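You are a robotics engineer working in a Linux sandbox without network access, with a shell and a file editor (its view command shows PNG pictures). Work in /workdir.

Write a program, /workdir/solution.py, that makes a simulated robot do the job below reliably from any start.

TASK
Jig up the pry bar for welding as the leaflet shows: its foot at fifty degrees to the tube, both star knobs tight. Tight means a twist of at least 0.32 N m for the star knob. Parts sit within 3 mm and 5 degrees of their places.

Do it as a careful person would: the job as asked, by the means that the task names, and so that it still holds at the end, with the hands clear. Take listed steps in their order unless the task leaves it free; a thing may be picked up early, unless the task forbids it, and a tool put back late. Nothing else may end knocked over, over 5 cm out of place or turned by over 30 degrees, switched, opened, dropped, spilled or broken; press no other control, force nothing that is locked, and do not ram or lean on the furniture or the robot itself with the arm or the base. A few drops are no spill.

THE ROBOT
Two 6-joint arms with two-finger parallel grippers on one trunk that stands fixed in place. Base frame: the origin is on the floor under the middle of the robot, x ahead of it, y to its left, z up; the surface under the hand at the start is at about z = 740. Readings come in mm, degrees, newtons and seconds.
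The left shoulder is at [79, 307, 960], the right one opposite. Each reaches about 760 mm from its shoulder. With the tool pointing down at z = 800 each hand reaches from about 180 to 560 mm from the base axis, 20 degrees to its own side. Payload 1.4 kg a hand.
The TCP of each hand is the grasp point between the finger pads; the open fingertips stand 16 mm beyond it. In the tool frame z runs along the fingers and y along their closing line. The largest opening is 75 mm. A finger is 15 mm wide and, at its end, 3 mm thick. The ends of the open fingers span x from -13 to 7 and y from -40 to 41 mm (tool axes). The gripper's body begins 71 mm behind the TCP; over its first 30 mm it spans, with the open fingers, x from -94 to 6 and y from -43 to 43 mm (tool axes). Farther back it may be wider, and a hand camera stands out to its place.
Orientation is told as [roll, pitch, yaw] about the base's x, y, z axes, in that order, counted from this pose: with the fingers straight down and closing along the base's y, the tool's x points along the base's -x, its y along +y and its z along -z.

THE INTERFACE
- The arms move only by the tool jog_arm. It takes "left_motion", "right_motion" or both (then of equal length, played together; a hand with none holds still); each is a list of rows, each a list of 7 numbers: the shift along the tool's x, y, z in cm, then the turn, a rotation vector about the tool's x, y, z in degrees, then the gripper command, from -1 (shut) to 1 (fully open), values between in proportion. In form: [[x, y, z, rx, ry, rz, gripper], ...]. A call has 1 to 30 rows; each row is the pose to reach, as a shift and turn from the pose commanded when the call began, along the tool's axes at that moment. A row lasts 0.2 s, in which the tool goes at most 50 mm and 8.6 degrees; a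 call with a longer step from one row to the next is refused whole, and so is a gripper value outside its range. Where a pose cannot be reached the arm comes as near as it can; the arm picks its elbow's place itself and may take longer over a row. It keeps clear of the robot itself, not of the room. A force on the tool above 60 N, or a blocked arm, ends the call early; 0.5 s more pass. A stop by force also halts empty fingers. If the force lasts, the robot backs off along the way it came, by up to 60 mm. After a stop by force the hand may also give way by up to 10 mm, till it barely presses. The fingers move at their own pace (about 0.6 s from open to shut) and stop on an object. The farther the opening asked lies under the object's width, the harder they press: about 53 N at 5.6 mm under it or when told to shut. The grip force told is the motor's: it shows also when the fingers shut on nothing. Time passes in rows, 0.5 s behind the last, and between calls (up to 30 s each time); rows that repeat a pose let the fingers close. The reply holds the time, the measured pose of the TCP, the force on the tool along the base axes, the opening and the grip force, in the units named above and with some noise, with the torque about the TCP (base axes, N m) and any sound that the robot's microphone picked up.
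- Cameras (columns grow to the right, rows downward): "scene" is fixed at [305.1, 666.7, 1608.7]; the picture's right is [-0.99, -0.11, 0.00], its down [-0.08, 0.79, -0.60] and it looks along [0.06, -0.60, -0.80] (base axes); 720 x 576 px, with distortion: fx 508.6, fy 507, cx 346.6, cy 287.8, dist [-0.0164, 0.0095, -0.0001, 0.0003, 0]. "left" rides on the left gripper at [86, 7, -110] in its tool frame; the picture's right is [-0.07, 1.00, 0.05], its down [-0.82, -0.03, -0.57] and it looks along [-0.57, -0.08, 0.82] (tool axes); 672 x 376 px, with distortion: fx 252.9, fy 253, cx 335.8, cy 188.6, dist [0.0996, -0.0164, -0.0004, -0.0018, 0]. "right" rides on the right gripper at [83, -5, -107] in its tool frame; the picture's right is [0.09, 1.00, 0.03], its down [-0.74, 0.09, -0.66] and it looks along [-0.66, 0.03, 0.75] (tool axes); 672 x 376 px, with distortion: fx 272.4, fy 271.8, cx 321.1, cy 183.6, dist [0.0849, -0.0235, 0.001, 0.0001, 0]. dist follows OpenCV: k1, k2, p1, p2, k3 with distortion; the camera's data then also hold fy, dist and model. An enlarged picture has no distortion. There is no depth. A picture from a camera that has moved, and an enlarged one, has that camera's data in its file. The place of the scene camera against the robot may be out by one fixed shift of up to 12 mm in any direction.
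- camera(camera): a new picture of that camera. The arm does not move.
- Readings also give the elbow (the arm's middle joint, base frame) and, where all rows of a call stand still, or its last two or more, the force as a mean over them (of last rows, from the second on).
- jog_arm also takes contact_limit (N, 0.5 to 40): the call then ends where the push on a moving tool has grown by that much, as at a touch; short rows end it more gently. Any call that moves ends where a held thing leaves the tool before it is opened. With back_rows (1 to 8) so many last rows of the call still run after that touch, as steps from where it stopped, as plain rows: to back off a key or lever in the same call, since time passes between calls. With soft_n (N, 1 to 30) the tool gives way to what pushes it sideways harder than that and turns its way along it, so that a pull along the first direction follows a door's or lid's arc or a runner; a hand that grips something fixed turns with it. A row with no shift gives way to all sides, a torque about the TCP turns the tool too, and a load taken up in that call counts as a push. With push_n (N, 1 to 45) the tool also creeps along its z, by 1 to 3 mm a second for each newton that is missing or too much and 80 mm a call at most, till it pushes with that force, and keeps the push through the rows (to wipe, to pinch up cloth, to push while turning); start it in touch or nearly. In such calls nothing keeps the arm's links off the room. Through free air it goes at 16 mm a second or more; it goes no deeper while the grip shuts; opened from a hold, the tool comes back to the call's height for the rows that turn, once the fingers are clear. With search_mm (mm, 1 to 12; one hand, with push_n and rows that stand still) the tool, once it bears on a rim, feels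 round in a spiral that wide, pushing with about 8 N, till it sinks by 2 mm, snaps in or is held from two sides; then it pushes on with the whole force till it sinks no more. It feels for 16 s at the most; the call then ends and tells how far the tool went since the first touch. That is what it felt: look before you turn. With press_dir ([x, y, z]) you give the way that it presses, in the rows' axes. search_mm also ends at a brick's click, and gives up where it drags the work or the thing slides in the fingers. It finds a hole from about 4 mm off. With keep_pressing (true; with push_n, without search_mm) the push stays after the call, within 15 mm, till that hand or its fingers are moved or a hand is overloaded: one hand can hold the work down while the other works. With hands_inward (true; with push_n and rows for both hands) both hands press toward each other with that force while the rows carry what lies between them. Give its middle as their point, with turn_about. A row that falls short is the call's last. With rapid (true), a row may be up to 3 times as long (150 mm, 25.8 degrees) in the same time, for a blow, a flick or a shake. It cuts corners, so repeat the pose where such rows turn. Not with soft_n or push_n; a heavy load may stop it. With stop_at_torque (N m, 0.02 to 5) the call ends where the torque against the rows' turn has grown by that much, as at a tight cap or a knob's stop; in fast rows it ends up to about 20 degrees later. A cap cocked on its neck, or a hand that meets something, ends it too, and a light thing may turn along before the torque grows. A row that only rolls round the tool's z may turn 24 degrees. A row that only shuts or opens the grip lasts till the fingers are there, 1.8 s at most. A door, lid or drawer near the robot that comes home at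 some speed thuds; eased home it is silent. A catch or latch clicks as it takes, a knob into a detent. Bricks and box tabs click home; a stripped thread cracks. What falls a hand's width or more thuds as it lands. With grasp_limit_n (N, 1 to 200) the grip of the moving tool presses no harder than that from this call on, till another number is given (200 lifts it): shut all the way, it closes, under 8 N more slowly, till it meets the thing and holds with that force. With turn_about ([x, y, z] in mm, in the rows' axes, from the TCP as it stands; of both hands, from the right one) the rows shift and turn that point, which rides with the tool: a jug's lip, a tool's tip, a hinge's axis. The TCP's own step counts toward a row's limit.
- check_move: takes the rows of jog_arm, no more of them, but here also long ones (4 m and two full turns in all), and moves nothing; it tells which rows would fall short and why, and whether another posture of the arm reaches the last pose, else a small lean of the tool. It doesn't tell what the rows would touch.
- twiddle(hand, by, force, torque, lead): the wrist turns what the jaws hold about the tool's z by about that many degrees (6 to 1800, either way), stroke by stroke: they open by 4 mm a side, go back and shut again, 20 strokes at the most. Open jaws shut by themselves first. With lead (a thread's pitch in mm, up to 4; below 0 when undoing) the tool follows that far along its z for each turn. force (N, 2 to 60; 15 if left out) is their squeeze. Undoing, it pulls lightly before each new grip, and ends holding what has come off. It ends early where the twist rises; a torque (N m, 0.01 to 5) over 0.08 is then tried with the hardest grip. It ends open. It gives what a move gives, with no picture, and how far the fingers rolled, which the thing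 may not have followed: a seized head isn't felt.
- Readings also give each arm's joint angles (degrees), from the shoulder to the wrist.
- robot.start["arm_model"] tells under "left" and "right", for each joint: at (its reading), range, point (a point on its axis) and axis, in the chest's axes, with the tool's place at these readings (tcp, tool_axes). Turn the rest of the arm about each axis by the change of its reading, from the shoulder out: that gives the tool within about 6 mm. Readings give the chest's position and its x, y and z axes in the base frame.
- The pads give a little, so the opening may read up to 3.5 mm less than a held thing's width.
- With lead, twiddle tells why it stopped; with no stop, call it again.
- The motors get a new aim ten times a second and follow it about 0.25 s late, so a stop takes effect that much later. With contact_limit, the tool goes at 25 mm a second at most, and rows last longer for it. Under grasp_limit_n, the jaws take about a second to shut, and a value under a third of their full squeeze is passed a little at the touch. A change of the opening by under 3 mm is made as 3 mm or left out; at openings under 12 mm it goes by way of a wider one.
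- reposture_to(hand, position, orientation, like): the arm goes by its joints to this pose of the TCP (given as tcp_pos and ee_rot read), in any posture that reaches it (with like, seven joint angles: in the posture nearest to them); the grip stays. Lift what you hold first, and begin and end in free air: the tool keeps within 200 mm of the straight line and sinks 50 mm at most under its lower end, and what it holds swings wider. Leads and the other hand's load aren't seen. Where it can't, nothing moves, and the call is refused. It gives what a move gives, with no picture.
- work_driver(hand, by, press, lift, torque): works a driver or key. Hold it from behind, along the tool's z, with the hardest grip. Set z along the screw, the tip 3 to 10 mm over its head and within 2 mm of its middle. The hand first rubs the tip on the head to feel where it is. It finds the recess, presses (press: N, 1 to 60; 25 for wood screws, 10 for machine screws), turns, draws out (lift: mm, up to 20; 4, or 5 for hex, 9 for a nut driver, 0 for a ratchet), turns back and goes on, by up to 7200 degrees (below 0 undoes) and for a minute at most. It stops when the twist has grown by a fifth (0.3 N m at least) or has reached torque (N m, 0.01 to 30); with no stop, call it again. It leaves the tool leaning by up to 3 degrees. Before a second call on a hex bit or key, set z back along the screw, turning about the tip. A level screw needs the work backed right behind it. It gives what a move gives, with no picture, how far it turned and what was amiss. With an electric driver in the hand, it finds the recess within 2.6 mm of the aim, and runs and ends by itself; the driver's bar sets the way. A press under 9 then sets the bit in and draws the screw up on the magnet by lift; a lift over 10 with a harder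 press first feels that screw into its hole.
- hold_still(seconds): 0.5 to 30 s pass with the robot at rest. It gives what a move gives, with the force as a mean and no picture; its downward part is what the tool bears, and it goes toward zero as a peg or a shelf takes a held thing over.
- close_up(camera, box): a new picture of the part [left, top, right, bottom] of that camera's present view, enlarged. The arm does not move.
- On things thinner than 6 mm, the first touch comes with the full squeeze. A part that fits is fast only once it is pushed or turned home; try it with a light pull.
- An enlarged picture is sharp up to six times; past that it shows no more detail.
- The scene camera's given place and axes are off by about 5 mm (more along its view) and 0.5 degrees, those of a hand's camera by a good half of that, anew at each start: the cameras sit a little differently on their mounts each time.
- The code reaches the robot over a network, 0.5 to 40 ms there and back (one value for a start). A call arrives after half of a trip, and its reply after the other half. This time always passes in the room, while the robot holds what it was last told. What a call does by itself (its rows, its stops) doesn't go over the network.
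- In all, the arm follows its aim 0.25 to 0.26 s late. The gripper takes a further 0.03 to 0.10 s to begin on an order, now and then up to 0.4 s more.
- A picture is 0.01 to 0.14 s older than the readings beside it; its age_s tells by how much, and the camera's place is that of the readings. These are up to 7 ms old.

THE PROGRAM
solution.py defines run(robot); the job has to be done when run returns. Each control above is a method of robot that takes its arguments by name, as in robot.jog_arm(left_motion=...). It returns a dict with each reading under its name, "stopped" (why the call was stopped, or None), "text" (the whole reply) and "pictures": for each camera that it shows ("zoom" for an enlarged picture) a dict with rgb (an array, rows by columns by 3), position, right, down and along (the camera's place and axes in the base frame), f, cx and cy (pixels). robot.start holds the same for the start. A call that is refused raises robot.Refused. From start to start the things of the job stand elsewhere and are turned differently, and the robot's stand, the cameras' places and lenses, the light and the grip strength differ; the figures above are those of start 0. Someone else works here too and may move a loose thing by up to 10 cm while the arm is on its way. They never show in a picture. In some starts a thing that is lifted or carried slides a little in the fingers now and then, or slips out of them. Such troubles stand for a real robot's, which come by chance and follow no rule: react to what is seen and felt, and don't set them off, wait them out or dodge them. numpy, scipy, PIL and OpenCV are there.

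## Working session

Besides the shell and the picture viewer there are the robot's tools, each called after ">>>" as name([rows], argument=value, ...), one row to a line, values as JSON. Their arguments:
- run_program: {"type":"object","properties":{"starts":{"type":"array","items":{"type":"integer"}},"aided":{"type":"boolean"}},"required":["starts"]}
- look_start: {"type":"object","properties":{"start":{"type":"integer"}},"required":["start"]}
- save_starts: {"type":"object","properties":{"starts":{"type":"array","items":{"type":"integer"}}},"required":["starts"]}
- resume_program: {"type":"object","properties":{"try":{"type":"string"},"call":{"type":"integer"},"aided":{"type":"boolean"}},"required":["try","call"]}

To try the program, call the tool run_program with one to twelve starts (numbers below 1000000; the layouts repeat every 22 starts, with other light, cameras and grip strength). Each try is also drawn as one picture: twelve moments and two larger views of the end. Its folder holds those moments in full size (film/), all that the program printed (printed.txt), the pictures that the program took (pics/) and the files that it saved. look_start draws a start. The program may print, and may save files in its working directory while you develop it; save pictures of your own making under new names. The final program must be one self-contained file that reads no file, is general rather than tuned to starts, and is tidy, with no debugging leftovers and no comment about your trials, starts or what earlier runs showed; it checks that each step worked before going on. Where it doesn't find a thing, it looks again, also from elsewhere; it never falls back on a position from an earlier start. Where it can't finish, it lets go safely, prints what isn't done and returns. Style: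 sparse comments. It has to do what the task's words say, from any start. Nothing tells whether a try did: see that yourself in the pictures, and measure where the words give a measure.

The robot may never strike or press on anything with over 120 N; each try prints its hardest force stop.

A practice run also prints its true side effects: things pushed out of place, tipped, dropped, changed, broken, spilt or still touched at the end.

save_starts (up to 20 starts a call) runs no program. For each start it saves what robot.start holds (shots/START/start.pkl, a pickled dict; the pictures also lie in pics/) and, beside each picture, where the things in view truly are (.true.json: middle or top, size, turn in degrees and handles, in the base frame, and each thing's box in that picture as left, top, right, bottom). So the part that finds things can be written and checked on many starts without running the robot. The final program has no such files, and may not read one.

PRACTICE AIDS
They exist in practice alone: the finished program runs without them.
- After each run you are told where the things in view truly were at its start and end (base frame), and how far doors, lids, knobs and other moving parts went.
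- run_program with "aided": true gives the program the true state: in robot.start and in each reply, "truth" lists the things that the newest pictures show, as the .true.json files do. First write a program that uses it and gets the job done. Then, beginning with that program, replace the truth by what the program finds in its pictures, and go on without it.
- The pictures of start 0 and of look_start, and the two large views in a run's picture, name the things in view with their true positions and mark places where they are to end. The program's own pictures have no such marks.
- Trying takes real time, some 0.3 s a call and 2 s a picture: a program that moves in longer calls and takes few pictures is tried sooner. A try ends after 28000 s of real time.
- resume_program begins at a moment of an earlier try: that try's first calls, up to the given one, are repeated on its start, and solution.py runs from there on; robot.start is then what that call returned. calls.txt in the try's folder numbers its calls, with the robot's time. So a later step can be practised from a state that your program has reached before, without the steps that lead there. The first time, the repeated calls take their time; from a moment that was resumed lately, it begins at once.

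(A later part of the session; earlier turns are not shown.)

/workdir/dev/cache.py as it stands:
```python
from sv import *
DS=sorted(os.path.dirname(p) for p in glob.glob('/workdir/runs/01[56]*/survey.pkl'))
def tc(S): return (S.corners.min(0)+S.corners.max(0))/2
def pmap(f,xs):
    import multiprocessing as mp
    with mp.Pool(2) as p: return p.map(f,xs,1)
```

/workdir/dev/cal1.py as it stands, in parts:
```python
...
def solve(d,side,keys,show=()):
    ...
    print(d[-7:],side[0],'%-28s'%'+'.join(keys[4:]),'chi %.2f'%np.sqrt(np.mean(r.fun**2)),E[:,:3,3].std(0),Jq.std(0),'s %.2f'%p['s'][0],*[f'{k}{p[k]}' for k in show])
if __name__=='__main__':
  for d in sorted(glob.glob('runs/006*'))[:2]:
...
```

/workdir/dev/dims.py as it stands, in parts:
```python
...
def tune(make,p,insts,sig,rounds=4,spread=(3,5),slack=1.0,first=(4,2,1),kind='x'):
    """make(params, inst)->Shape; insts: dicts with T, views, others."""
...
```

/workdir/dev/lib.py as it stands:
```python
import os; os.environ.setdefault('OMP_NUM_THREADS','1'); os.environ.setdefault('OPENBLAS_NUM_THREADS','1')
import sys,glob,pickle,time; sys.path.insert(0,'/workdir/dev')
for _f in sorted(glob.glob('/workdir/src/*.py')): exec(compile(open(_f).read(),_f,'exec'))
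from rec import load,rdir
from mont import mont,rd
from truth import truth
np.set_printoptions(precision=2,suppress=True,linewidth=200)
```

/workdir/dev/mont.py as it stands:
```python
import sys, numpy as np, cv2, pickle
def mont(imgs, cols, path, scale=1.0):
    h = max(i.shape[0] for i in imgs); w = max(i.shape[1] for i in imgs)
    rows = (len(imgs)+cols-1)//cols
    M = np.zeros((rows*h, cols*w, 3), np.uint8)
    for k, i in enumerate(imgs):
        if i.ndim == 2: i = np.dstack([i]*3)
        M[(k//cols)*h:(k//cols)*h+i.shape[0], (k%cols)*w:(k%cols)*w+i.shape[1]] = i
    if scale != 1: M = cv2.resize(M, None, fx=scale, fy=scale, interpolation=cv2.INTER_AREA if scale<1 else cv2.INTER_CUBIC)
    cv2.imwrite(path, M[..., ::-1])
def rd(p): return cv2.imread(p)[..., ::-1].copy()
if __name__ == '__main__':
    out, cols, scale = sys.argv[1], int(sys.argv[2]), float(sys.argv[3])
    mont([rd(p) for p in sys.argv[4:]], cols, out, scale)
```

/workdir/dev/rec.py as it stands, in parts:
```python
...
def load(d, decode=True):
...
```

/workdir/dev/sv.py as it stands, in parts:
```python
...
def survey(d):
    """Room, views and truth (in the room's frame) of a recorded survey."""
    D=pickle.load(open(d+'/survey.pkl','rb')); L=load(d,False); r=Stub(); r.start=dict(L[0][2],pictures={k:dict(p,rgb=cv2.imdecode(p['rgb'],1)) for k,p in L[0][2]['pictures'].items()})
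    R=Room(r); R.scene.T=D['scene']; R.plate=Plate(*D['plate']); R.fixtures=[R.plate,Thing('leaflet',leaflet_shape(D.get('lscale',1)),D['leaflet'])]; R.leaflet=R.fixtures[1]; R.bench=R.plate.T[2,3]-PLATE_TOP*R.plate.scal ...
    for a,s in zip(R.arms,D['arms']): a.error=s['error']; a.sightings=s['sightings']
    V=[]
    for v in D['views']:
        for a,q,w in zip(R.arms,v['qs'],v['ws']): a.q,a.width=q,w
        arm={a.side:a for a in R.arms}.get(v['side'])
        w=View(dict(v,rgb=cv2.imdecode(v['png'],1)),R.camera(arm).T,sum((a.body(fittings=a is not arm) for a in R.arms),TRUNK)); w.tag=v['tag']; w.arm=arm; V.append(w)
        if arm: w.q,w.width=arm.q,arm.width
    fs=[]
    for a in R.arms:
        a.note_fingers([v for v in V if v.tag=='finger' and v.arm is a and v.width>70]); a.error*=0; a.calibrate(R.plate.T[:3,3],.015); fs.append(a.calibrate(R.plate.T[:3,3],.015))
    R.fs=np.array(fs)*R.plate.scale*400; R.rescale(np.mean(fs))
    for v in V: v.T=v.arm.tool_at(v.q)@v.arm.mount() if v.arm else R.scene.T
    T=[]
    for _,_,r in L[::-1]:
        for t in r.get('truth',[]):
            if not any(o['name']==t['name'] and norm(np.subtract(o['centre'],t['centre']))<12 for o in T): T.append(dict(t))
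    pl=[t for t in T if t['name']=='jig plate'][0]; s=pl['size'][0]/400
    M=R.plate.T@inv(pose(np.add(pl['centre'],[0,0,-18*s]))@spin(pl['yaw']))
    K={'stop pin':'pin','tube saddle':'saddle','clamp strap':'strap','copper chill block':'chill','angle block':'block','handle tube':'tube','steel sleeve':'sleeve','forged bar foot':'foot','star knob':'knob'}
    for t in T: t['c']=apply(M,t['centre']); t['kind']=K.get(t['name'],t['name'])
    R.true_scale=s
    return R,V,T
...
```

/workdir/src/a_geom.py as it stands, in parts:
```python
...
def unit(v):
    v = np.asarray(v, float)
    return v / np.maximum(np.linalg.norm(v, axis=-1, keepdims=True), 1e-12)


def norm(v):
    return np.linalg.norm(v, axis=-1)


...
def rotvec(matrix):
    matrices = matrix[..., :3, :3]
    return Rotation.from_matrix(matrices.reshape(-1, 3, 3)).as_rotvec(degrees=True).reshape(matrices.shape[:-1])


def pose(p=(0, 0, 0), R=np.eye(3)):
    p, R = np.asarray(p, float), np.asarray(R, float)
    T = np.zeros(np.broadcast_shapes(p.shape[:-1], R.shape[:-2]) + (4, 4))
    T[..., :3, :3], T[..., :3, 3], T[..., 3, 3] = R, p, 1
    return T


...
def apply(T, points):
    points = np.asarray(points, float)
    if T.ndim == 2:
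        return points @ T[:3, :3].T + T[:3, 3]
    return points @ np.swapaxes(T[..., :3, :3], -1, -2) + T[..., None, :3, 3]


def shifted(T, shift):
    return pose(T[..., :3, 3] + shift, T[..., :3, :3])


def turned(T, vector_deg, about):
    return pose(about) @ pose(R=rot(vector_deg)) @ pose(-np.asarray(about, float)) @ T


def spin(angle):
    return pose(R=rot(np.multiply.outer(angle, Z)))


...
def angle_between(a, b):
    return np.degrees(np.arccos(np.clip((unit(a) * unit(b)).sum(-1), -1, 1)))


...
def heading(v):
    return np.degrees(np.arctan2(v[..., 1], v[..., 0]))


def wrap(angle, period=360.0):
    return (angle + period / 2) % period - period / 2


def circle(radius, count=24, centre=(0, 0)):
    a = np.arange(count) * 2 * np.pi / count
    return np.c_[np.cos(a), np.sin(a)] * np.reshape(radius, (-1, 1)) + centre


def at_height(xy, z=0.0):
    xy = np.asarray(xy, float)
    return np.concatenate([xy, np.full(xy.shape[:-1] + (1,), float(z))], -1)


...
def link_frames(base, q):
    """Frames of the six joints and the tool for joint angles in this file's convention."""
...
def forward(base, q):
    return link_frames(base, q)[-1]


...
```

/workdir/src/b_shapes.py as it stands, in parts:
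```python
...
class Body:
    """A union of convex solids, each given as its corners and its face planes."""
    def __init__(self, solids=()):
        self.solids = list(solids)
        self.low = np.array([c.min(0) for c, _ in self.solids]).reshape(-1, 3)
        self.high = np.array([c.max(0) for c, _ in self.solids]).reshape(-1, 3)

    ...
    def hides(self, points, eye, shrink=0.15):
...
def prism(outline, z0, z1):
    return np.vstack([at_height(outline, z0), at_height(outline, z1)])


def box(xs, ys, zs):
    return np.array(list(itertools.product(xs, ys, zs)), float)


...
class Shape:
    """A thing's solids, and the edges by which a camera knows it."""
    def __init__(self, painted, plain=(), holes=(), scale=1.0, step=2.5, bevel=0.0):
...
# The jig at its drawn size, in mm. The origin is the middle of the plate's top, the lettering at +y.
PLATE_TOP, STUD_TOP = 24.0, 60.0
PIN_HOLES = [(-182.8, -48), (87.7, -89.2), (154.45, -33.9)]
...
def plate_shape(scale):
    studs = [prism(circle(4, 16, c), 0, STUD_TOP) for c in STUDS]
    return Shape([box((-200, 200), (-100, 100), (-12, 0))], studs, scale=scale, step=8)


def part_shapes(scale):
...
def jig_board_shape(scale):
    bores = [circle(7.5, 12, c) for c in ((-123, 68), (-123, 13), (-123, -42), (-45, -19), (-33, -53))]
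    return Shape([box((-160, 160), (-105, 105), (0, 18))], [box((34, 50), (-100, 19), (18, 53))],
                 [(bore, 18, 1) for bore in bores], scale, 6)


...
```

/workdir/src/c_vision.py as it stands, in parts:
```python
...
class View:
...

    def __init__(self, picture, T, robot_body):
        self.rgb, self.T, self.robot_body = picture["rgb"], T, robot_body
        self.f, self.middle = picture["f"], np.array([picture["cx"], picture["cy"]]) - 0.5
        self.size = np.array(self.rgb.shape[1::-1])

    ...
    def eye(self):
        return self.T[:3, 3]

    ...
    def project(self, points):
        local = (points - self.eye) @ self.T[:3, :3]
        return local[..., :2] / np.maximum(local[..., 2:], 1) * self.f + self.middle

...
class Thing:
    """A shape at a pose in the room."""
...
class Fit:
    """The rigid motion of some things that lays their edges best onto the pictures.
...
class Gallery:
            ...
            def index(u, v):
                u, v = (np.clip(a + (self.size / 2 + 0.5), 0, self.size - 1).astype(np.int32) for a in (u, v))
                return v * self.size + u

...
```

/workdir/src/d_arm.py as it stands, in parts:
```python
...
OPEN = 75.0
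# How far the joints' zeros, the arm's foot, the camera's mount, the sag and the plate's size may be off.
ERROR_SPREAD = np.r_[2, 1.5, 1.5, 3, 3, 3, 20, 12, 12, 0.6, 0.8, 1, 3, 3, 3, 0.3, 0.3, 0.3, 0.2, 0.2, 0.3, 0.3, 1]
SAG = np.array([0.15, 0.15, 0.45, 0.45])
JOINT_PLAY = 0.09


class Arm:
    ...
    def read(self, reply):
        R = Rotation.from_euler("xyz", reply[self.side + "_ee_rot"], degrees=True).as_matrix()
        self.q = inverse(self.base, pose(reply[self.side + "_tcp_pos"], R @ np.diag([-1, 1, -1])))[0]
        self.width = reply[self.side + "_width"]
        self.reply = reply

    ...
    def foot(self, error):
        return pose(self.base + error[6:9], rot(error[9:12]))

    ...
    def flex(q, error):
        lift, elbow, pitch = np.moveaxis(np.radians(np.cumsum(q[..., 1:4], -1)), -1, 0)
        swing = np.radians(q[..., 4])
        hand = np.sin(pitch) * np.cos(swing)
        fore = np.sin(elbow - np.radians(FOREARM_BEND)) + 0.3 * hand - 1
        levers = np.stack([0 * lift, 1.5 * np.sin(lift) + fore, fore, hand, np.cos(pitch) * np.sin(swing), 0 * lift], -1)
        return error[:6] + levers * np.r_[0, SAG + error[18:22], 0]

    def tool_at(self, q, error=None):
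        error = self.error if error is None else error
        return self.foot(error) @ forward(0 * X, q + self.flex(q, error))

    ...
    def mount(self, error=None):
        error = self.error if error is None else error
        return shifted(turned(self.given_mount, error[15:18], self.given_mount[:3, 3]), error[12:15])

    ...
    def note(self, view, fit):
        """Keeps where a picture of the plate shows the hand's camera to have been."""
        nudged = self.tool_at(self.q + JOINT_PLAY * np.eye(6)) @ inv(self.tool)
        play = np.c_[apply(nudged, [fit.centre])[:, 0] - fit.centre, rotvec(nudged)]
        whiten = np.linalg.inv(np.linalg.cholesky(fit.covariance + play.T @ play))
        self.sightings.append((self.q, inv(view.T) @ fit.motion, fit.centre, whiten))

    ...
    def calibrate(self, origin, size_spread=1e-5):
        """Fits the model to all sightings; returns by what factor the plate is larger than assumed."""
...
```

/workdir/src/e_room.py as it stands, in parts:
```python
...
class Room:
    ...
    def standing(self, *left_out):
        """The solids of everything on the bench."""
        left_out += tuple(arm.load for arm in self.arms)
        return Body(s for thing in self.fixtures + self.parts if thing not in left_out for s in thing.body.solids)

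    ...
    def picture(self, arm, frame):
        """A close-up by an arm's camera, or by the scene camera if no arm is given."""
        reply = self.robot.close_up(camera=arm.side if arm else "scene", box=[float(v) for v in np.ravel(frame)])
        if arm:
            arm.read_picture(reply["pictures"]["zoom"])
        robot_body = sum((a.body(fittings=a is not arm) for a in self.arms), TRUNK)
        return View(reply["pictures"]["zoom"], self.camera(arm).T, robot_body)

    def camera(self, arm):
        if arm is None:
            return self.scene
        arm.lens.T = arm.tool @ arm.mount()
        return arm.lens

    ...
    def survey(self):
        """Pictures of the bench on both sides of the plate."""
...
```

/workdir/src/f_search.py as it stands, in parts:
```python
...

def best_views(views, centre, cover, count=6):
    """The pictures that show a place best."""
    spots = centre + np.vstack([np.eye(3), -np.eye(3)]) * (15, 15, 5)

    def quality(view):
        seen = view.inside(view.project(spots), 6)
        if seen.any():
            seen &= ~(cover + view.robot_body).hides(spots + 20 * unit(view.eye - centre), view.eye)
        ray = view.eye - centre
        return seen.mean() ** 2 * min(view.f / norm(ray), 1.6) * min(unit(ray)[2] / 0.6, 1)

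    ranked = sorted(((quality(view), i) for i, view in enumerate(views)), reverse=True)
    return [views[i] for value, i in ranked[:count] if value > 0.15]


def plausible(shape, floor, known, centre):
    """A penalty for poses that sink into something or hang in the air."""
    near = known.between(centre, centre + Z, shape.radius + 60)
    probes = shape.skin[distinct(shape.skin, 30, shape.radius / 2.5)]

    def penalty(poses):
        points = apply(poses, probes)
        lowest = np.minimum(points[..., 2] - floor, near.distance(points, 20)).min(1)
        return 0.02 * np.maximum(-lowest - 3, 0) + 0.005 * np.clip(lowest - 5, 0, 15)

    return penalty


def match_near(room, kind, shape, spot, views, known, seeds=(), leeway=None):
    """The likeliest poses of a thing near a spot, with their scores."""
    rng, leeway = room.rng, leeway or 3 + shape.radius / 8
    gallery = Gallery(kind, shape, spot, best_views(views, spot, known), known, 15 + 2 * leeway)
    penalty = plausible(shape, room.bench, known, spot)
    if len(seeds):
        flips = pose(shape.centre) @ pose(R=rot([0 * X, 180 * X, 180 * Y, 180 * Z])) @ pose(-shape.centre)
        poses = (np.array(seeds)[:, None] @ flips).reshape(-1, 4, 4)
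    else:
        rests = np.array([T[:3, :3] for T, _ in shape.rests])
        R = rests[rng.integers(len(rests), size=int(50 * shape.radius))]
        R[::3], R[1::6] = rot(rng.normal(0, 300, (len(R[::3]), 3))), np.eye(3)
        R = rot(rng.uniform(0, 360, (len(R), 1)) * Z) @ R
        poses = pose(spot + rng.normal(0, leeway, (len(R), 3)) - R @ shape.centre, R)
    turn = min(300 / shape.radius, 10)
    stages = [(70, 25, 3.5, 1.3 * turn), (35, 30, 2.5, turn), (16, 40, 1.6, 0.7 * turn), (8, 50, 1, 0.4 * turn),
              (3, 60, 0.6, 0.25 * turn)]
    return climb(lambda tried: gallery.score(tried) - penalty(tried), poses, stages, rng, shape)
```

```bash
cd /workdir && python3 - <<'E'
s=open('src/b_shapes.py').read()
s=s.replace("((-123, 68), (-123, 13), (-123, -42), (-45, -19), (-33, -53))","((-125, 70), (-125, 15), (-125, -40), (-47, -18), (-35, -52))").replace("circle(7.5, 12, c)","circle(7.6, 12, c)").replace("box((34, 50), (-100, 19), (18, 53))","box((30, 46), (-100, 20), (18, 52.5))")
open('src/b_shapes.py','w').write(s)
E
cd dev; cat > t2.py <<'E'
from cache import *
cv2.setNumThreads(1)
def go(d):
    R,V,T=survey(d); out=[]
    t=[t for t in T if t['kind']=='jig parts board'][0]; S=jig_board_shape(R.plate.scale); SV=[v for v in V if v.tag=='scene']
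    f=max((Fit([Thing('b',S,pose(np.r_[t['c'][:2],R.bench])@spin(t['yaw']+y))],SV,Body(),np.diag([.01,.01,100,1e4,1e4,.1]),(10,5,2,1)) for y in (90,270)),key=lambda f:f.support); B=Thing('b',S,f.T)
    f2=Fit([B],SV,Body(),(20,2),(2,1,1)); print(d[-2:],'scene free board',apply(f2.motion,f2.centre)-f2.centre,rotvec(f2.motion))
    for a in R.arms:
        a.sightings=[]; lm=[]
        for v in V:
            if v.arm is not a or v.tag=='finger': continue
            a.q=v.q
            for k,th in enumerate((R.plate,B)):
                f=Fit([th],[v],Body(),(10,2),(14,7,3,1.5,1))
                if f.found[0]>400 and f.support>.5: a.note(v,f); lm.append(k)
        out.append(dict(base=a.base,mount=a.given_mount,S=a.sightings,lm=np.array(lm),err=a.error,mf=(a.mount_fit.motion,a.mount_fit.centre,a.mount_fit.covariance)))
    return dict(d=d[-2:],arms=out,B=B.T,origin=R.plate.T[:3,3])
pickle.dump(pmap(go,DS),open('/tmp/cal.pkl','wb'))
E
time python3 t2.py; cat > cal2.py <<'E'
from lib import *
D=pickle.load(open('/tmp/cal.pkl','rb'))
for s in D:
    for a in s['arms']:
        a['q'],a['seen'],a['c'],a['W']=(np.array(c) for c in zip(*a['S']))
        F=link_frames(0*X,a['q']); ax=[F[i][:,:3,k] for i,k in enumerate((2,1,1,1,0,2))]
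        ms=[(1,(0,0,132),1.0),(2,(-60,0,122),.8),(3,(-30,0,60),.4),(4,(0,0,20),.35),(6,(-35,0,-85),.6)]
        a['tau']=np.stack([sum((np.cross(apply(F[l],[c])[:,0]-F[j][:,:3,3],-Z*9.81e-3*m)*ax[j]).sum(1) for l,c,m in ms if l>=j) for j in range(6)],1)
def run(name,extra,base_sag=True,show=True,zs=2):
    """extra: list of (joint, fn(a), mean, sd)"""
    sp=np.r_[ERROR_SPREAD[:22],[e[3] for e in extra]]; n=len(sp); sp=np.r_[sp,sp,4,4,zs,.03,.03,.5,.01]; mu=np.array([e[2] for e in extra])
    XS=[];E=[];cost=0;cv=[]
    for s in D:
        for a in s['arms']:
            a['B']=np.zeros((len(a['q']),6,len(extra)))
            for k,e in enumerate(extra): a['B'][:,e[0],k]=e[1](a)
        def res(x,raw=False):
            x=x*sp; o=[]; M=shifted(turned(np.eye(4),x[-4:-1],s['B'][:3,3]),x[-7:-4])
            for k,a in enumerate(s['arms']):
                e=x[k*n:k*n+n]; q=a['q']; mount=shifted(turned(a['mount'],e[15:18],a['mount'][:3,3]),e[12:15])
                C=pose(a['base']+e[6:9],rot(e[9:12]))@forward(0*X,q+(Arm.flex(q,e) if base_sag else e[:6])+a['B']@(e[22:]+mu))@mount
                C[:,:3,3]=s['origin']+(C[:,:3,3]-s['origin'])/(1+x[-1]); C[a['lm']==1]=inv(M)@C[a['lm']==1]
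                m=C@a['seen']; r=np.c_[apply(m,a['c'][:,None])[:,0]-a['c'],rotvec(m)]
                if raw: o.append(r); continue
                mm,mc,cov=a['mf']; m=mount@inv(a['mount'])@mm
                o+=[(a['W']@r[...,None])[...,0],np.linalg.solve(np.linalg.cholesky(cov),np.r_[apply(m,mc)-mc,rotvec(m)])[None]]
            return np.vstack(o)
        x=np.zeros(len(sp))
        for tol in (1e7,1e3,40,40):
            t=res(x); w=np.repeat(1/(1+(t**2).sum(1)/tol),6); J=np.stack([(res(x+d)-t).ravel()/1e-3 for d in 1e-3*np.eye(len(x))],1)
            H=J.T@(J*w[:,None])+np.eye(len(x)); x=x-np.linalg.solve(H,J.T@(w*t.ravel())+x)
        t=res(x); cost+=(40*np.log1p((t**2).sum(1)/40)).sum()+x@x+np.linalg.slogdet(H)[1]; XS.append(x*sp); E.append(res(x,True)); cv.append((t**2).sum(1))
    XS=np.array(XS); E=np.vstack(E); A=np.vstack([XS[:,:n],XS[:,n:2*n]])
    print(name,'cost %.0f chi2 med %.1f pos med %.2f rot %.2f'%(cost,np.median(np.concatenate(cv)),np.median(norm(E[:,:3])),np.median(norm(E[:,3:]))),len(E))
    A[:,22:]+=mu
    if show: print(' mean',A.mean(0),'\n sd  ',A.std(0),'\n board',XS[:,-7:].mean(0)*[1,1,1,1,1,1,100],XS[:,-7:].std(0)*[1,1,1,1,1,1,100])
    else: print('   ',A.mean(0)[22:],A.std(0)[22:])
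    return XS
if __name__=='__main__':
    run('base',[])
    run('tau',[(j,lambda a,j=j:a['tau'][:,j],0,sd) for j,sd in zip(range(1,6),(.2,.2,1,1,3))],False)
E
time python3 cal2.py
```

```text
46 scene free board [ 0.65  0.84 -2.92] [ 0.12 -0.03  0.01]
47 scene free board [ 1.2  -3.14 -2.14] [-0.07  0.08 -0.11]
50 scene free board [ 3.23 -4.62 -3.6 ] [ 0.03 -0.16  0.16]
52 scene free board [-0.63 -3.54 -3.14] [-0.2   0.03  0.04]
55 scene free board [-1.77 -6.4  -4.76] [0.08 0.03 0.08]
56 scene free board [ 1.21 -3.3  -4.17] [-0.14  0.12 -0.1 ]
58 scene free board [ 0.44 -0.62 -2.75] [ 0.43  0.24 -0.02]
60 scene free board [-0.32 -4.27 -3.38] [-0.1   0.18 -0.05]
62 scene free board [-0.08 -2.26 -2.38] [ 0.02  0.18 -0.11]
65 scene free board [ 5.16 -3.4  -3.88] [-0.09 -0.04  0.04]
44 scene free board [ 0.47 -1.5  -1.85] [ 0.03  0.15 -0.08]
48 scene free board [ 0.42 -1.96 -2.53] [-0.33  0.14 -0.02]
49 scene free board [ 1.11 -2.76 -3.76] [ 0.08 -0.34  0.21]
51 scene free board [ 1.17  0.83 -3.83] [ 0.13 -0.05  0.06]
53 scene free board [ 1.06 -4.27 -3.41] [-0.14  0.07 -0.06]
54 scene free board [ 2.12 -1.47 -1.97] [0.   0.04 0.01]
57 scene free board [ 1.33 -1.12 -1.92] [-0.14  0.09 -0.04]
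59 scene free board [ 0.38 -2.02 -2.12] [-0.01  0.15 -0.09]
61 scene free board [ 2.37 -2.82 -3.72] [-0.1   0.05 -0.03]
64 scene free board [ 1.33 -3.13 -3.84] [ 0.12 -0.2   0.21]
67 scene free board [ 1.79 -1.7  -7.24] [ 0.75  0.26 -0.04]
base cost 14815 chi2 med 6.6 pos med 1.33 rot 0.27 661
 mean [ 0.06  0.41  0.2   0.93  0.2   0.03  4.15  0.08 -3.13  0.02 -0.85  0.02  0.35  0.27  1.16  0.05  0.06  0.02  0.02 -0.    0.15  0.03] 
 sd   [ 0.38  0.55  0.61  2.68  1.37  1.8  14.78 10.83  7.24  0.21  0.36  0.1   2.44  1.77  3.11  0.19  0.16  0.08  0.08  0.07  0.22  0.1 ] 
 board [ 0.3  -1.63 -2.22 -0.01 -0.01 -0.   -0.04] [0.95 1.23 0.68 0.03 0.01 0.09 0.15]
tau cost 15066 chi2 med 6.4 pos med 1.27 rot 0.26 661
 mean [ 0.06  0.19  0.04  0.91  0.2   0.03  4.17  0.07 -3.29  0.01 -0.85  0.02  0.4   0.27  1.13  0.05  0.08  0.02  0.    0.    0.    0.    0.04  0.03  0.41  0.85  1.33] 
 sd   [ 0.38  0.66  0.47  2.7   1.37  1.8  14.77 10.83  7.24  0.22  0.36  0.1   2.43  1.77  3.1   0.19  0.16  0.08  0.    0.    0.    0.    0.03  0.1   0.21  0.2   1.18] 
 board [ 0.31 -1.65 -2.22 -0.01 -0.01 -0.   -0.06] [0.94 1.23 0.7  0.02 0.01 0.09 0.16]
real	0m26.496s
user	0m47.151s
sys	0m0.972s

real	0m7.346s
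user	0m7.036s
sys	0m0.042s
```

```bash
cd /workdir/dev; cat > t2.py <<'E'
from cal2 import *
from cache import pmap
for s in D:
    for a in s['arms']:
        for i in np.flatnonzero(a['lm']==1): a['seen'][i]=a['seen'][i]@pose((0,2.3,3))
r=np.radians
M={'base':[],'gain':[(j,lambda a,j=j:r(a['q'][:,j]-a['q'][:,j].mean()),0,.4) for j in range(6)],
'sign':[(j,lambda a,j=j:np.tanh(a['tau'][:,j]/w),0,.3) for j,w in zip(range(1,6),(.5,.5,.15,.1,.03))],
'tau6':[(5,lambda a:a['tau'][:,5],0,3)],
'h1':[(j,lambda a,j=j,f=f:f(r(a['q'][:,j])),0,.3) for j in range(6) for f in (np.sin,np.cos)],
'h2':[(j,lambda a,j=j,f=f:f(2*r(a['q'][:,j])),0,.2) for j in range(6) for f in (np.sin,np.cos)]}
for k in M: run(k,M[k],show=k=='base')
E
python3 t2.py; cat > t1.py <<'E'
from cache import *
from dims import tune
I=[]
for d in DS[:6]:
    R,V,T=survey(d)
    for v in V:
        if v.tag=='cal':
            f=Fit([R.plate],[v],Body(),(10,2),(5,3,1.5,1)); v.arm=None; I.append(dict(T=f.T,views=[v],scale=R.plate.scale,fixed=True))
def mk(p,I): return Shape([box((-200, 200), (-100, 100), (-p['t'], 0))], [prism(circle(p['r'], 16, (x+p['x'],p['y'])), 0, p['h']) for x,_ in STUDS], scale=I['scale'], step=4)
for h,t in ((57,15),(60,12)): tune(mk,dict(r=4,h=h,t=t,x=0,y=-6),I,dict(h=3,t=3),spread=(.05,.02),slack=0,first=(1,),rounds=6)
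E
python3 t1.py
```

```text
base cost 14797 chi2 med 6.6 pos med 1.33 rot 0.27 661
 mean [ 0.06  0.42  0.2   0.93  0.2   0.03  4.13  0.08 -3.14  0.02 -0.85  0.02  0.35  0.27  1.16  0.05  0.06  0.02  0.02 -0.    0.15  0.03] 
 sd   [ 0.38  0.55  0.61  2.68  1.37  1.8  14.78 10.82  7.25  0.21  0.36  0.1   2.44  1.77  3.11  0.19  0.16  0.08  0.08  0.07  0.22  0.1 ] 
 board [ 0.27  0.66  0.68 -0.01 -0.   -0.   -0.04] [0.95 1.23 0.67 0.03 0.01 0.09 0.15]
gain cost 15094 chi2 med 6.2 pos med 1.27 rot 0.25 661
    [-0.05 -0.    0.02 -0.01 -0.01 -0.03] [0.14 0.22 0.21 0.23 0.09 0.03]
sign cost 14813 chi2 med 6.1 pos med 1.24 rot 0.25 661
    [0.02 0.01 0.12 0.07 0.07] [0.03 0.02 0.08 0.05 0.06]
tau6 cost 14793 chi2 med 6.5 pos med 1.32 rot 0.26 661
    [1.36] [1.18]
h1 cost 14969 chi2 med 5.8 pos med 1.21 rot 0.25 661
    [-0.01  0.06  0.02  0.06 -0.15 -0.02  0.05  0.05 -0.03  0.02 -0.05  0.03] [0.16 0.18 0.13 0.2  0.26 0.2  0.14 0.24 0.07 0.14 0.05 0.07]
h2 cost 14974 chi2 med 6.0 pos med 1.20 rot 0.25 661
    [ 0.02  0.01  0.05  0.04 -0.02  0.11  0.08 -0.01 -0.07  0.01  0.02  0.02] [0.12 0.09 0.12 0.17 0.15 0.16 0.13 0.11 0.07 0.07 0.06 0.05]
x 96 rms 0.252 sup 0.70 r=3.89(0.01) h=57.27(0.04) t=9.75(0.02) x=-0.15(0.01) y=-6.01(0.01)
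x 96 rms 0.254 sup 0.70 r=3.86(0.01) h=58.26(0.04) t=9.74(0.02) x=-0.16(0.01) y=-6.01(0.01)
```

```bash
cd /workdir && python3 - <<'E'
s=open('src/b_shapes.py').read()
s=s.replace("PLATE_TOP, STUD_TOP = 24.0, 60.0","PLATE_TOP, STUD_TOP = 26.5, 58.0").replace("(-100, 100), (-12, 0))","(-100, 100), (-10, 0))")
open('src/b_shapes.py','w').write(s)
s=open('src/d_arm.py').read()
a=s.index('# How far the joints'); b=s.index('JOINT_PLAY =')
s=s[:a]+'''# How far the joints' zeros, the arm's foot, the camera's mount, the sag and the plate's size may be off.
ERROR_SPREAD = np.r_[0.8, 1, 1, 3.5, 2.5, 2.5, 20, 13, 10, 0.4, 0.6, 0.2, 3, 3, 3, 0.3, 0.3, 0.3, 0.1, 0.1, 0.3, 0.2, 1]
SAG = np.array([0.17, 0.15, 0.62, 0.48])
TRUNK_LEAN = -0.9 * Y
'''+s[b:]
s=s.replace("rot(error[9:12]))","rot(TRUNK_LEAN + error[9:12]))")
s=s.replace('''        """Keeps where a picture of the plate shows the hand's camera to have been."""
        nudged = self.tool_at(self.q + JOINT_PLAY * np.eye(6)) @ inv(self.tool)''','''        """Keeps where a picture of a known thing shows the hand's camera to have been."""
        nudged = self.tool_at(view.q + JOINT_PLAY * np.eye(6)) @ inv(self.tool_at(view.q))''')
open('src/d_arm.py','w').write(s)
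s=open('src/c_vision.py').read()
s=s.replace('''    def __init__(self, picture, T, robot_body):
        self.rgb, self.T, self.robot_body = picture["rgb"], T, robot_body
''','''    def __init__(self, picture, T, robot_body, arm=None):
        self.rgb, self.T, self.robot_body = picture["rgb"], T, robot_body
        self.arm, self.q = arm, arm and arm.q
''')
open('src/c_vision.py','w').write(s)
s=open('src/e_room.py').read()
s=s.replace("self.camera(arm).T, robot_body)","self.camera(arm).T, robot_body, arm)")
s+='''
    def recalibrate(self, views, landmarks):
        """Improves the arms' models by what these pictures show of known things."""
        for arm in self.arms:
            own = [view for view in views if view.arm is arm]
            for view, thing in itertools.product(own, landmarks):
                fit = Fit([thing], [view], self.standing(thing), (8, 1.5), (12, 6, 3, 1.5))
                if fit.found[0] > 400 and fit.support > 0.5:
                    arm.note(view, fit)
            arm.calibrate(self.plate.T[:3, 3])
            for view in own:
                view.T = arm.tool_at(view.q) @ arm.mount()
'''
open('src/e_room.py','w').write(s)
s=open('src/f_search.py').read()
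a=s.index('def best_views'); b=s.index('def plausible')
s=s[:a]+'''def best_views(views, centre, radius, cover, count=6):
    """The pictures that show a place best, each from another side."""
    spots = centre + at_height(np.vstack([circle(radius, 6), circle(radius / 2, 6)]))
    ranked, chosen = [], []
    for view in views:
        inside, ray = view.inside(view.project(spots), 6), view.eye - centre
        if inside.any():
            seen = inside & ~(cover + view.robot_body).hides(spots + 25 * unit(ray), view.eye)
            ranked.append((seen.mean() * min(view.f / norm(ray), 1.6) * min(unit(ray)[2] / 0.6, 1) ** 2, view, inside))
    for quality, view, inside in sorted(ranked, key=lambda row: -row[0]):
        shown = np.any([inside & False] + [other for earlier, other in chosen if norm(earlier.eye - view.eye) < 3], 0)
        if quality > 0.2 and (inside & ~shown).mean() > 0.2:
            chosen.append((view, inside))
    return [view for view, _ in chosen[:count]]


'''+s[b:]
s=s.replace("best_views(views, spot, known)","best_views(views, spot, shape.radius, known)")
open('src/f_search.py','w').write(s)
s=open('dev/sv.py').read()
s=s.replace("[0,0,-18*s]","[0,0,-15.7*s]")
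open('dev/sv.py','w').write(s)
E
cd dev; cat >> cache.py <<'E'
def cal(d):
    R,V,T=survey(d); V=[v for v in V if v.tag in('scene','full')]
    t=[t for t in T if t['kind']=='jig parts board'][0]; S=jig_board_shape(R.plate.scale); SV=[v for v in V if v.tag=='scene']
    f=max((Fit([Thing('b',S,pose(np.r_[t['c'][:2],R.bench])@spin(t['yaw']+y))],SV,Body(),np.diag([.01,.01,100,1e4,1e4,.1]),(10,5,2,1)) for y in (90,270)),key=lambda f:f.support); B=Thing('jig board',S,f.T)
    R.fixtures.append(B); R.recalibrate(V,[R.plate,B]); o=R.plate.T[:3,3]; dy=wrap(heading(B.centre-o)-heading(t['c']-o))
    for t in T: t['c']=o+rot(dy*Z)@(t['c']-o)
    return R,V,T
cv2.setNumThreads(1)
E
cat > t1.py <<'E'
from cache import *
import copy
def go(d):
    R,V,T=cal(d); sh=part_shapes(R.plate.scale); out=[]; I=[]
    for t in sorted(T,key=lambda t:t['kind']):
        k=t['kind']
        if k not in sh: continue
        S=sh[k]; seeds=[pose(t['c'])@spin(t['yaw']+y)@pose(-tc(S)) for y in (0,90)] if t['tilt']<5 else ()
        P,s=match_near(R,k,S,t['c'],V,R.plate.body,seeds); vs=best_views(V,t['c'],S.radius,R.standing()); th=Thing(k,S,P[0])
        f=Fit([th],vs,R.standing(),(5,10),(4,2,1),1.0); e=apply(f.T,tc(S))-t['c']; tl=angle_between(f.T[:3,2],Z)
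        out.append('%s %.0f/%.0f/%.0f%s'%(k[:3],norm(e),100*s[0],100*f.support,'!%d' %(tl-t['tilt']) if abs(tl-t['tilt'])>5 else ''))
        if abs(wrap(tl-t['tilt'],180 if k=='sleeve' else 360))<5 and norm(e)<6:
            ws=[]
            for v in vs:
                w=copy.copy(v); p=v.project(apply(f.T,S.corners)); lo,hi=np.clip([p.min(0)-30,p.max(0)+30],0,v.size).astype(int); w.rgb=v.rgb[lo[1]:hi[1],lo[0]:hi[0]].copy(); w.middle=v.middle-lo; w.size=hi-lo; w.arm=v.arm and v.arm.side; ws.append(w)
            I.append(dict(kind=k,T=f.T,views=ws,scale=R.plate.scale,others=R.standing(),e=e,size=np.array(t['size'])/R.true_scale,tilt=t['tilt'],bench=R.bench))
    return d[-2:]+' '+' '.join(out),I
r=pmap(go,DS); print('\n'.join(a for a,_ in r)); I=sum((b for _,b in r),[]); pickle.dump(I,open('/tmp/inst.pkl','wb'))
for k in part_shapes(1): print(k,sum(i['kind']==k for i in I),np.mean([i['e'] for i in I if i['kind']==k],0),np.mean([i['size'] for i in I if i['kind']==k],0))
E
time python3 t1.py
```

```text
44 blo 14/50/44 chi 3/66/59 foo 1/49/77 kno 2/38/41 kno 1/32/36 pin 2/50/36 pin 2/44/34 pin 2/55/32 sad 2/78/66 sad 2/61/59 sle 2/34/58!171 str 4/77/62 str 4/69/64 tub 2/61/78
46 blo 5/38/25 chi 6/52/44 foo 4/40/73 kno 3/34/50 kno 3/36/48 pin 4/32/54 pin 2/42/51 pin 1/39/52 sad 3/48/47 sad 5/49/42 sle 2/37/74!179 str 5/44/58 str 5/39/41 tub 4/49/69
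47 blo 2/67/76 chi 3/55/52 foo 2/44/76 kno 1/35/45 kno 1/30/42 pin 3/57/63 pin 4/60/66 pin 3/70/64 sad 3/65/53 sad 3/65/53 sle 1/36/62!179 str 3/74/62 str 3/78/58 tub 6/53/73
48 blo 4/55/46 chi 6/38/29 foo 2/42/79 kno 1/46/49 kno 1/43/44 pin 5/46/34 pin 6/33/26 pin 7/22/23 sad 3/49/45 sad 4/56/52 sle 2/39/75 str 5/57/50 str 6/59/60 tub 11/55/63
49 blo 0/83/50 chi 0/64/45 foo 3/36/74 kno 4/31/55 kno 3/34/52 pin 1/66/69 pin 1/76/67 pin 0/72/65 sad 2/89/74 sad 1/78/63 sle 2/31/70!179 str 2/81/63 str 1/78/69 tub 5/58/76
50 blo 1/85/65 chi 1/68/75 foo 1/40/83 kno 1/40/35 kno 1/36/38 pin 1/42/45 pin 1/50/54 pin 1/65/68 sad 1/72/54 sad 1/61/50 sle 2/33/65 str 2/63/67 str 3/76/72 tub 6/58/73
51 blo 3/92/72 chi 1/60/48 foo 3/42/79 kno 1/37/43 kno 2/32/40 pin 1/48/44 pin 1/55/56 pin 1/51/38 sad 2/70/56 sad 2/69/55 sle 1/39/69!179 str 3/65/51 str 2/68/54 tub 4/65/76
52 blo 3/81/56 chi 2/58/60 foo 1/47/72 kno 1/37/46 kno 1/29/44 pin 2/50/61 pin 1/51/50 pin 2/53/40 sad 2/56/59 sad 3/61/53 sle 2/36/72!179 str 1/71/68 str 2/73/62 tub 6/61/74
53 blo 4/74/63 chi 3/50/48 foo 2/47/73 kno 2/47/52 kno 1/40/44 pin 1/36/32 pin 1/49/43 pin 0/45/41 sad 2/62/55 sad 1/56/54 sle 3/34/64!179 str 3/48/53 str 3/63/67 tub 4/67/76
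55 blo 4/64/56 chi 3/76/72 foo 1/45/80 kno 1/46/57 kno 4/52/59 pin 1/60/57 pin 13/48/42 pin 2/53/60 sad 3/68/59 sad 2/64/61 sle 1/47/73 str 3/65/70 str 3/74/70 tub 4/54/74
54 blo 2/54/50 chi 2/79/76 foo 2/51/82 kno 1/42/41 kno 1/32/39 pin 1/57/55 pin 1/49/50 pin 1/56/55 sad 2/70/67 sad 0/58/44 sle 2/38/67 str 1/51/44 str 1/49/39 tub 4/53/72
56 blo 3/89/72 chi 1/77/65 foo 4/42/75 kno 2/52/61 kno 3/36/55 pin 3/51/44 pin 3/55/46 pin 2/55/48 sad 3/74/68 sad 3/72/68 sle 2/43/74!179 str 3/82/76 str 2/78/75 tub 10/54/67
57 blo 0/76/66 chi 1/71/65 foo 1/44/77 kno 1/36/42 kno 1/29/43 pin 1/56/38 pin 2/44/44 pin 1/51/39 sad 1/61/48 sad 1/56/45 sle 1/22/61!178 str 2/68/60 str 3/65/56 tub 5/59/71
58 blo 2/76/60 chi 2/53/50 foo 1/45/74 kno 2/44/46 kno 1/30/39 pin 1/54/50 pin 2/51/44 pin 1/73/67 sad 2/73/57 sad 2/61/60 sle 1/45/71 str 2/70/54 str 2/86/59 tub 1/62/75
59 blo 2/59/30 chi 3/59/38 foo 2/42/75 kno 2/44/56 kno 3/44/51 pin 3/44/53 pin 3/42/56 pin 2/57/53 sad 5/78/69 sad 4/65/60 sle 2/39/63!179 str 3/71/64 str 4/62/70 tub 3/51/73
60 blo 2/75/57 chi 1/72/66 foo 2/57/85 kno 3/41/51 kno 1/40/48 pin 2/73/63 pin 1/73/66 pin 2/68/66 sad 2/72/63 sad 2/74/62 sle 2/41/74 str 2/77/62 str 2/80/66 tub 4/54/79
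61 blo 3/44/15 chi 2/41/37 foo 1/45/77 kno 2/48/53 kno 2/49/49 pin 2/49/70 pin 2/45/70 pin 3/50/67 sad 1/56/45 sad 2/51/40 sle 1/43/76 str 3/60/44 str 4/58/39 tub 4/71/85
62 blo 2/67/46 chi 3/52/53 foo 2/49/85 kno 0/48/44 kno 1/32/37 pin 2/45/46 pin 2/49/41 pin 2/48/45 sad 2/68/54 sad 3/54/49 sle 2/45/66!5 str 2/73/52 str 2/79/46 tub 9/69/76
64 blo 2/57/40 chi 1/81/70 foo 4/38/87 kno 1/40/46 kno 2/42/47 pin 2/55/47 pin 2/56/47 pin 1/58/50 sad 3/73/69 sad 4/69/69 sle 2/40/70!179 str 2/72/51 str 2/64/60 tub 3/60/83
65 blo 2/57/28 chi 3/61/49 foo 3/36/74 kno 1/31/43 kno 2/37/44 pin 3/50/40 pin 2/63/66 pin 3/59/66 sad 3/68/43 sad 4/55/41 sle 2/33/59!9 str 2/76/50 str 3/70/51 tub 4/47/70
67 blo 3/94/78 chi 3/74/67 foo 2/60/77 kno 1/34/36 kno 1/31/41 pin 2/43/23 pin 2/47/30 pin 2/54/29 sad 3/71/59 sad 3/77/64 sle 1/38/62 str 3/76/57 str 4/84/52 tub 6/60/78
pin 60 [-0.79 -0.53 -0.4 ] [19.97 19.97 45.02]
chill 19 [ 0.1  -0.43 -1.38] [32.08 32.08 26.99]
saddle 42 [-0.19 -0.6  -1.86] [28.02 56.04 40.02]
block 20 [-0.66 -0.42 -1.73] [90.3  41.08 37.98]
tube 14 [ 1.32  0.63 -2.95] [296.86  39.95  20.05]
sleeve 18 [ 0.51  0.11 -0.32] [19.93 19.93 34.06]
foot 21 [ 0.07 -0.24 -1.24] [126.06  23.89  44.05]
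strap 42 [ 0.14 -0.4  -2.03] [21.92 97.99 52.01]
knob 42 [0.28 0.32 0.67] [38.   38.   20.89]
real	0m42.314s
user	1m18.724s
sys	0m0.777s
```

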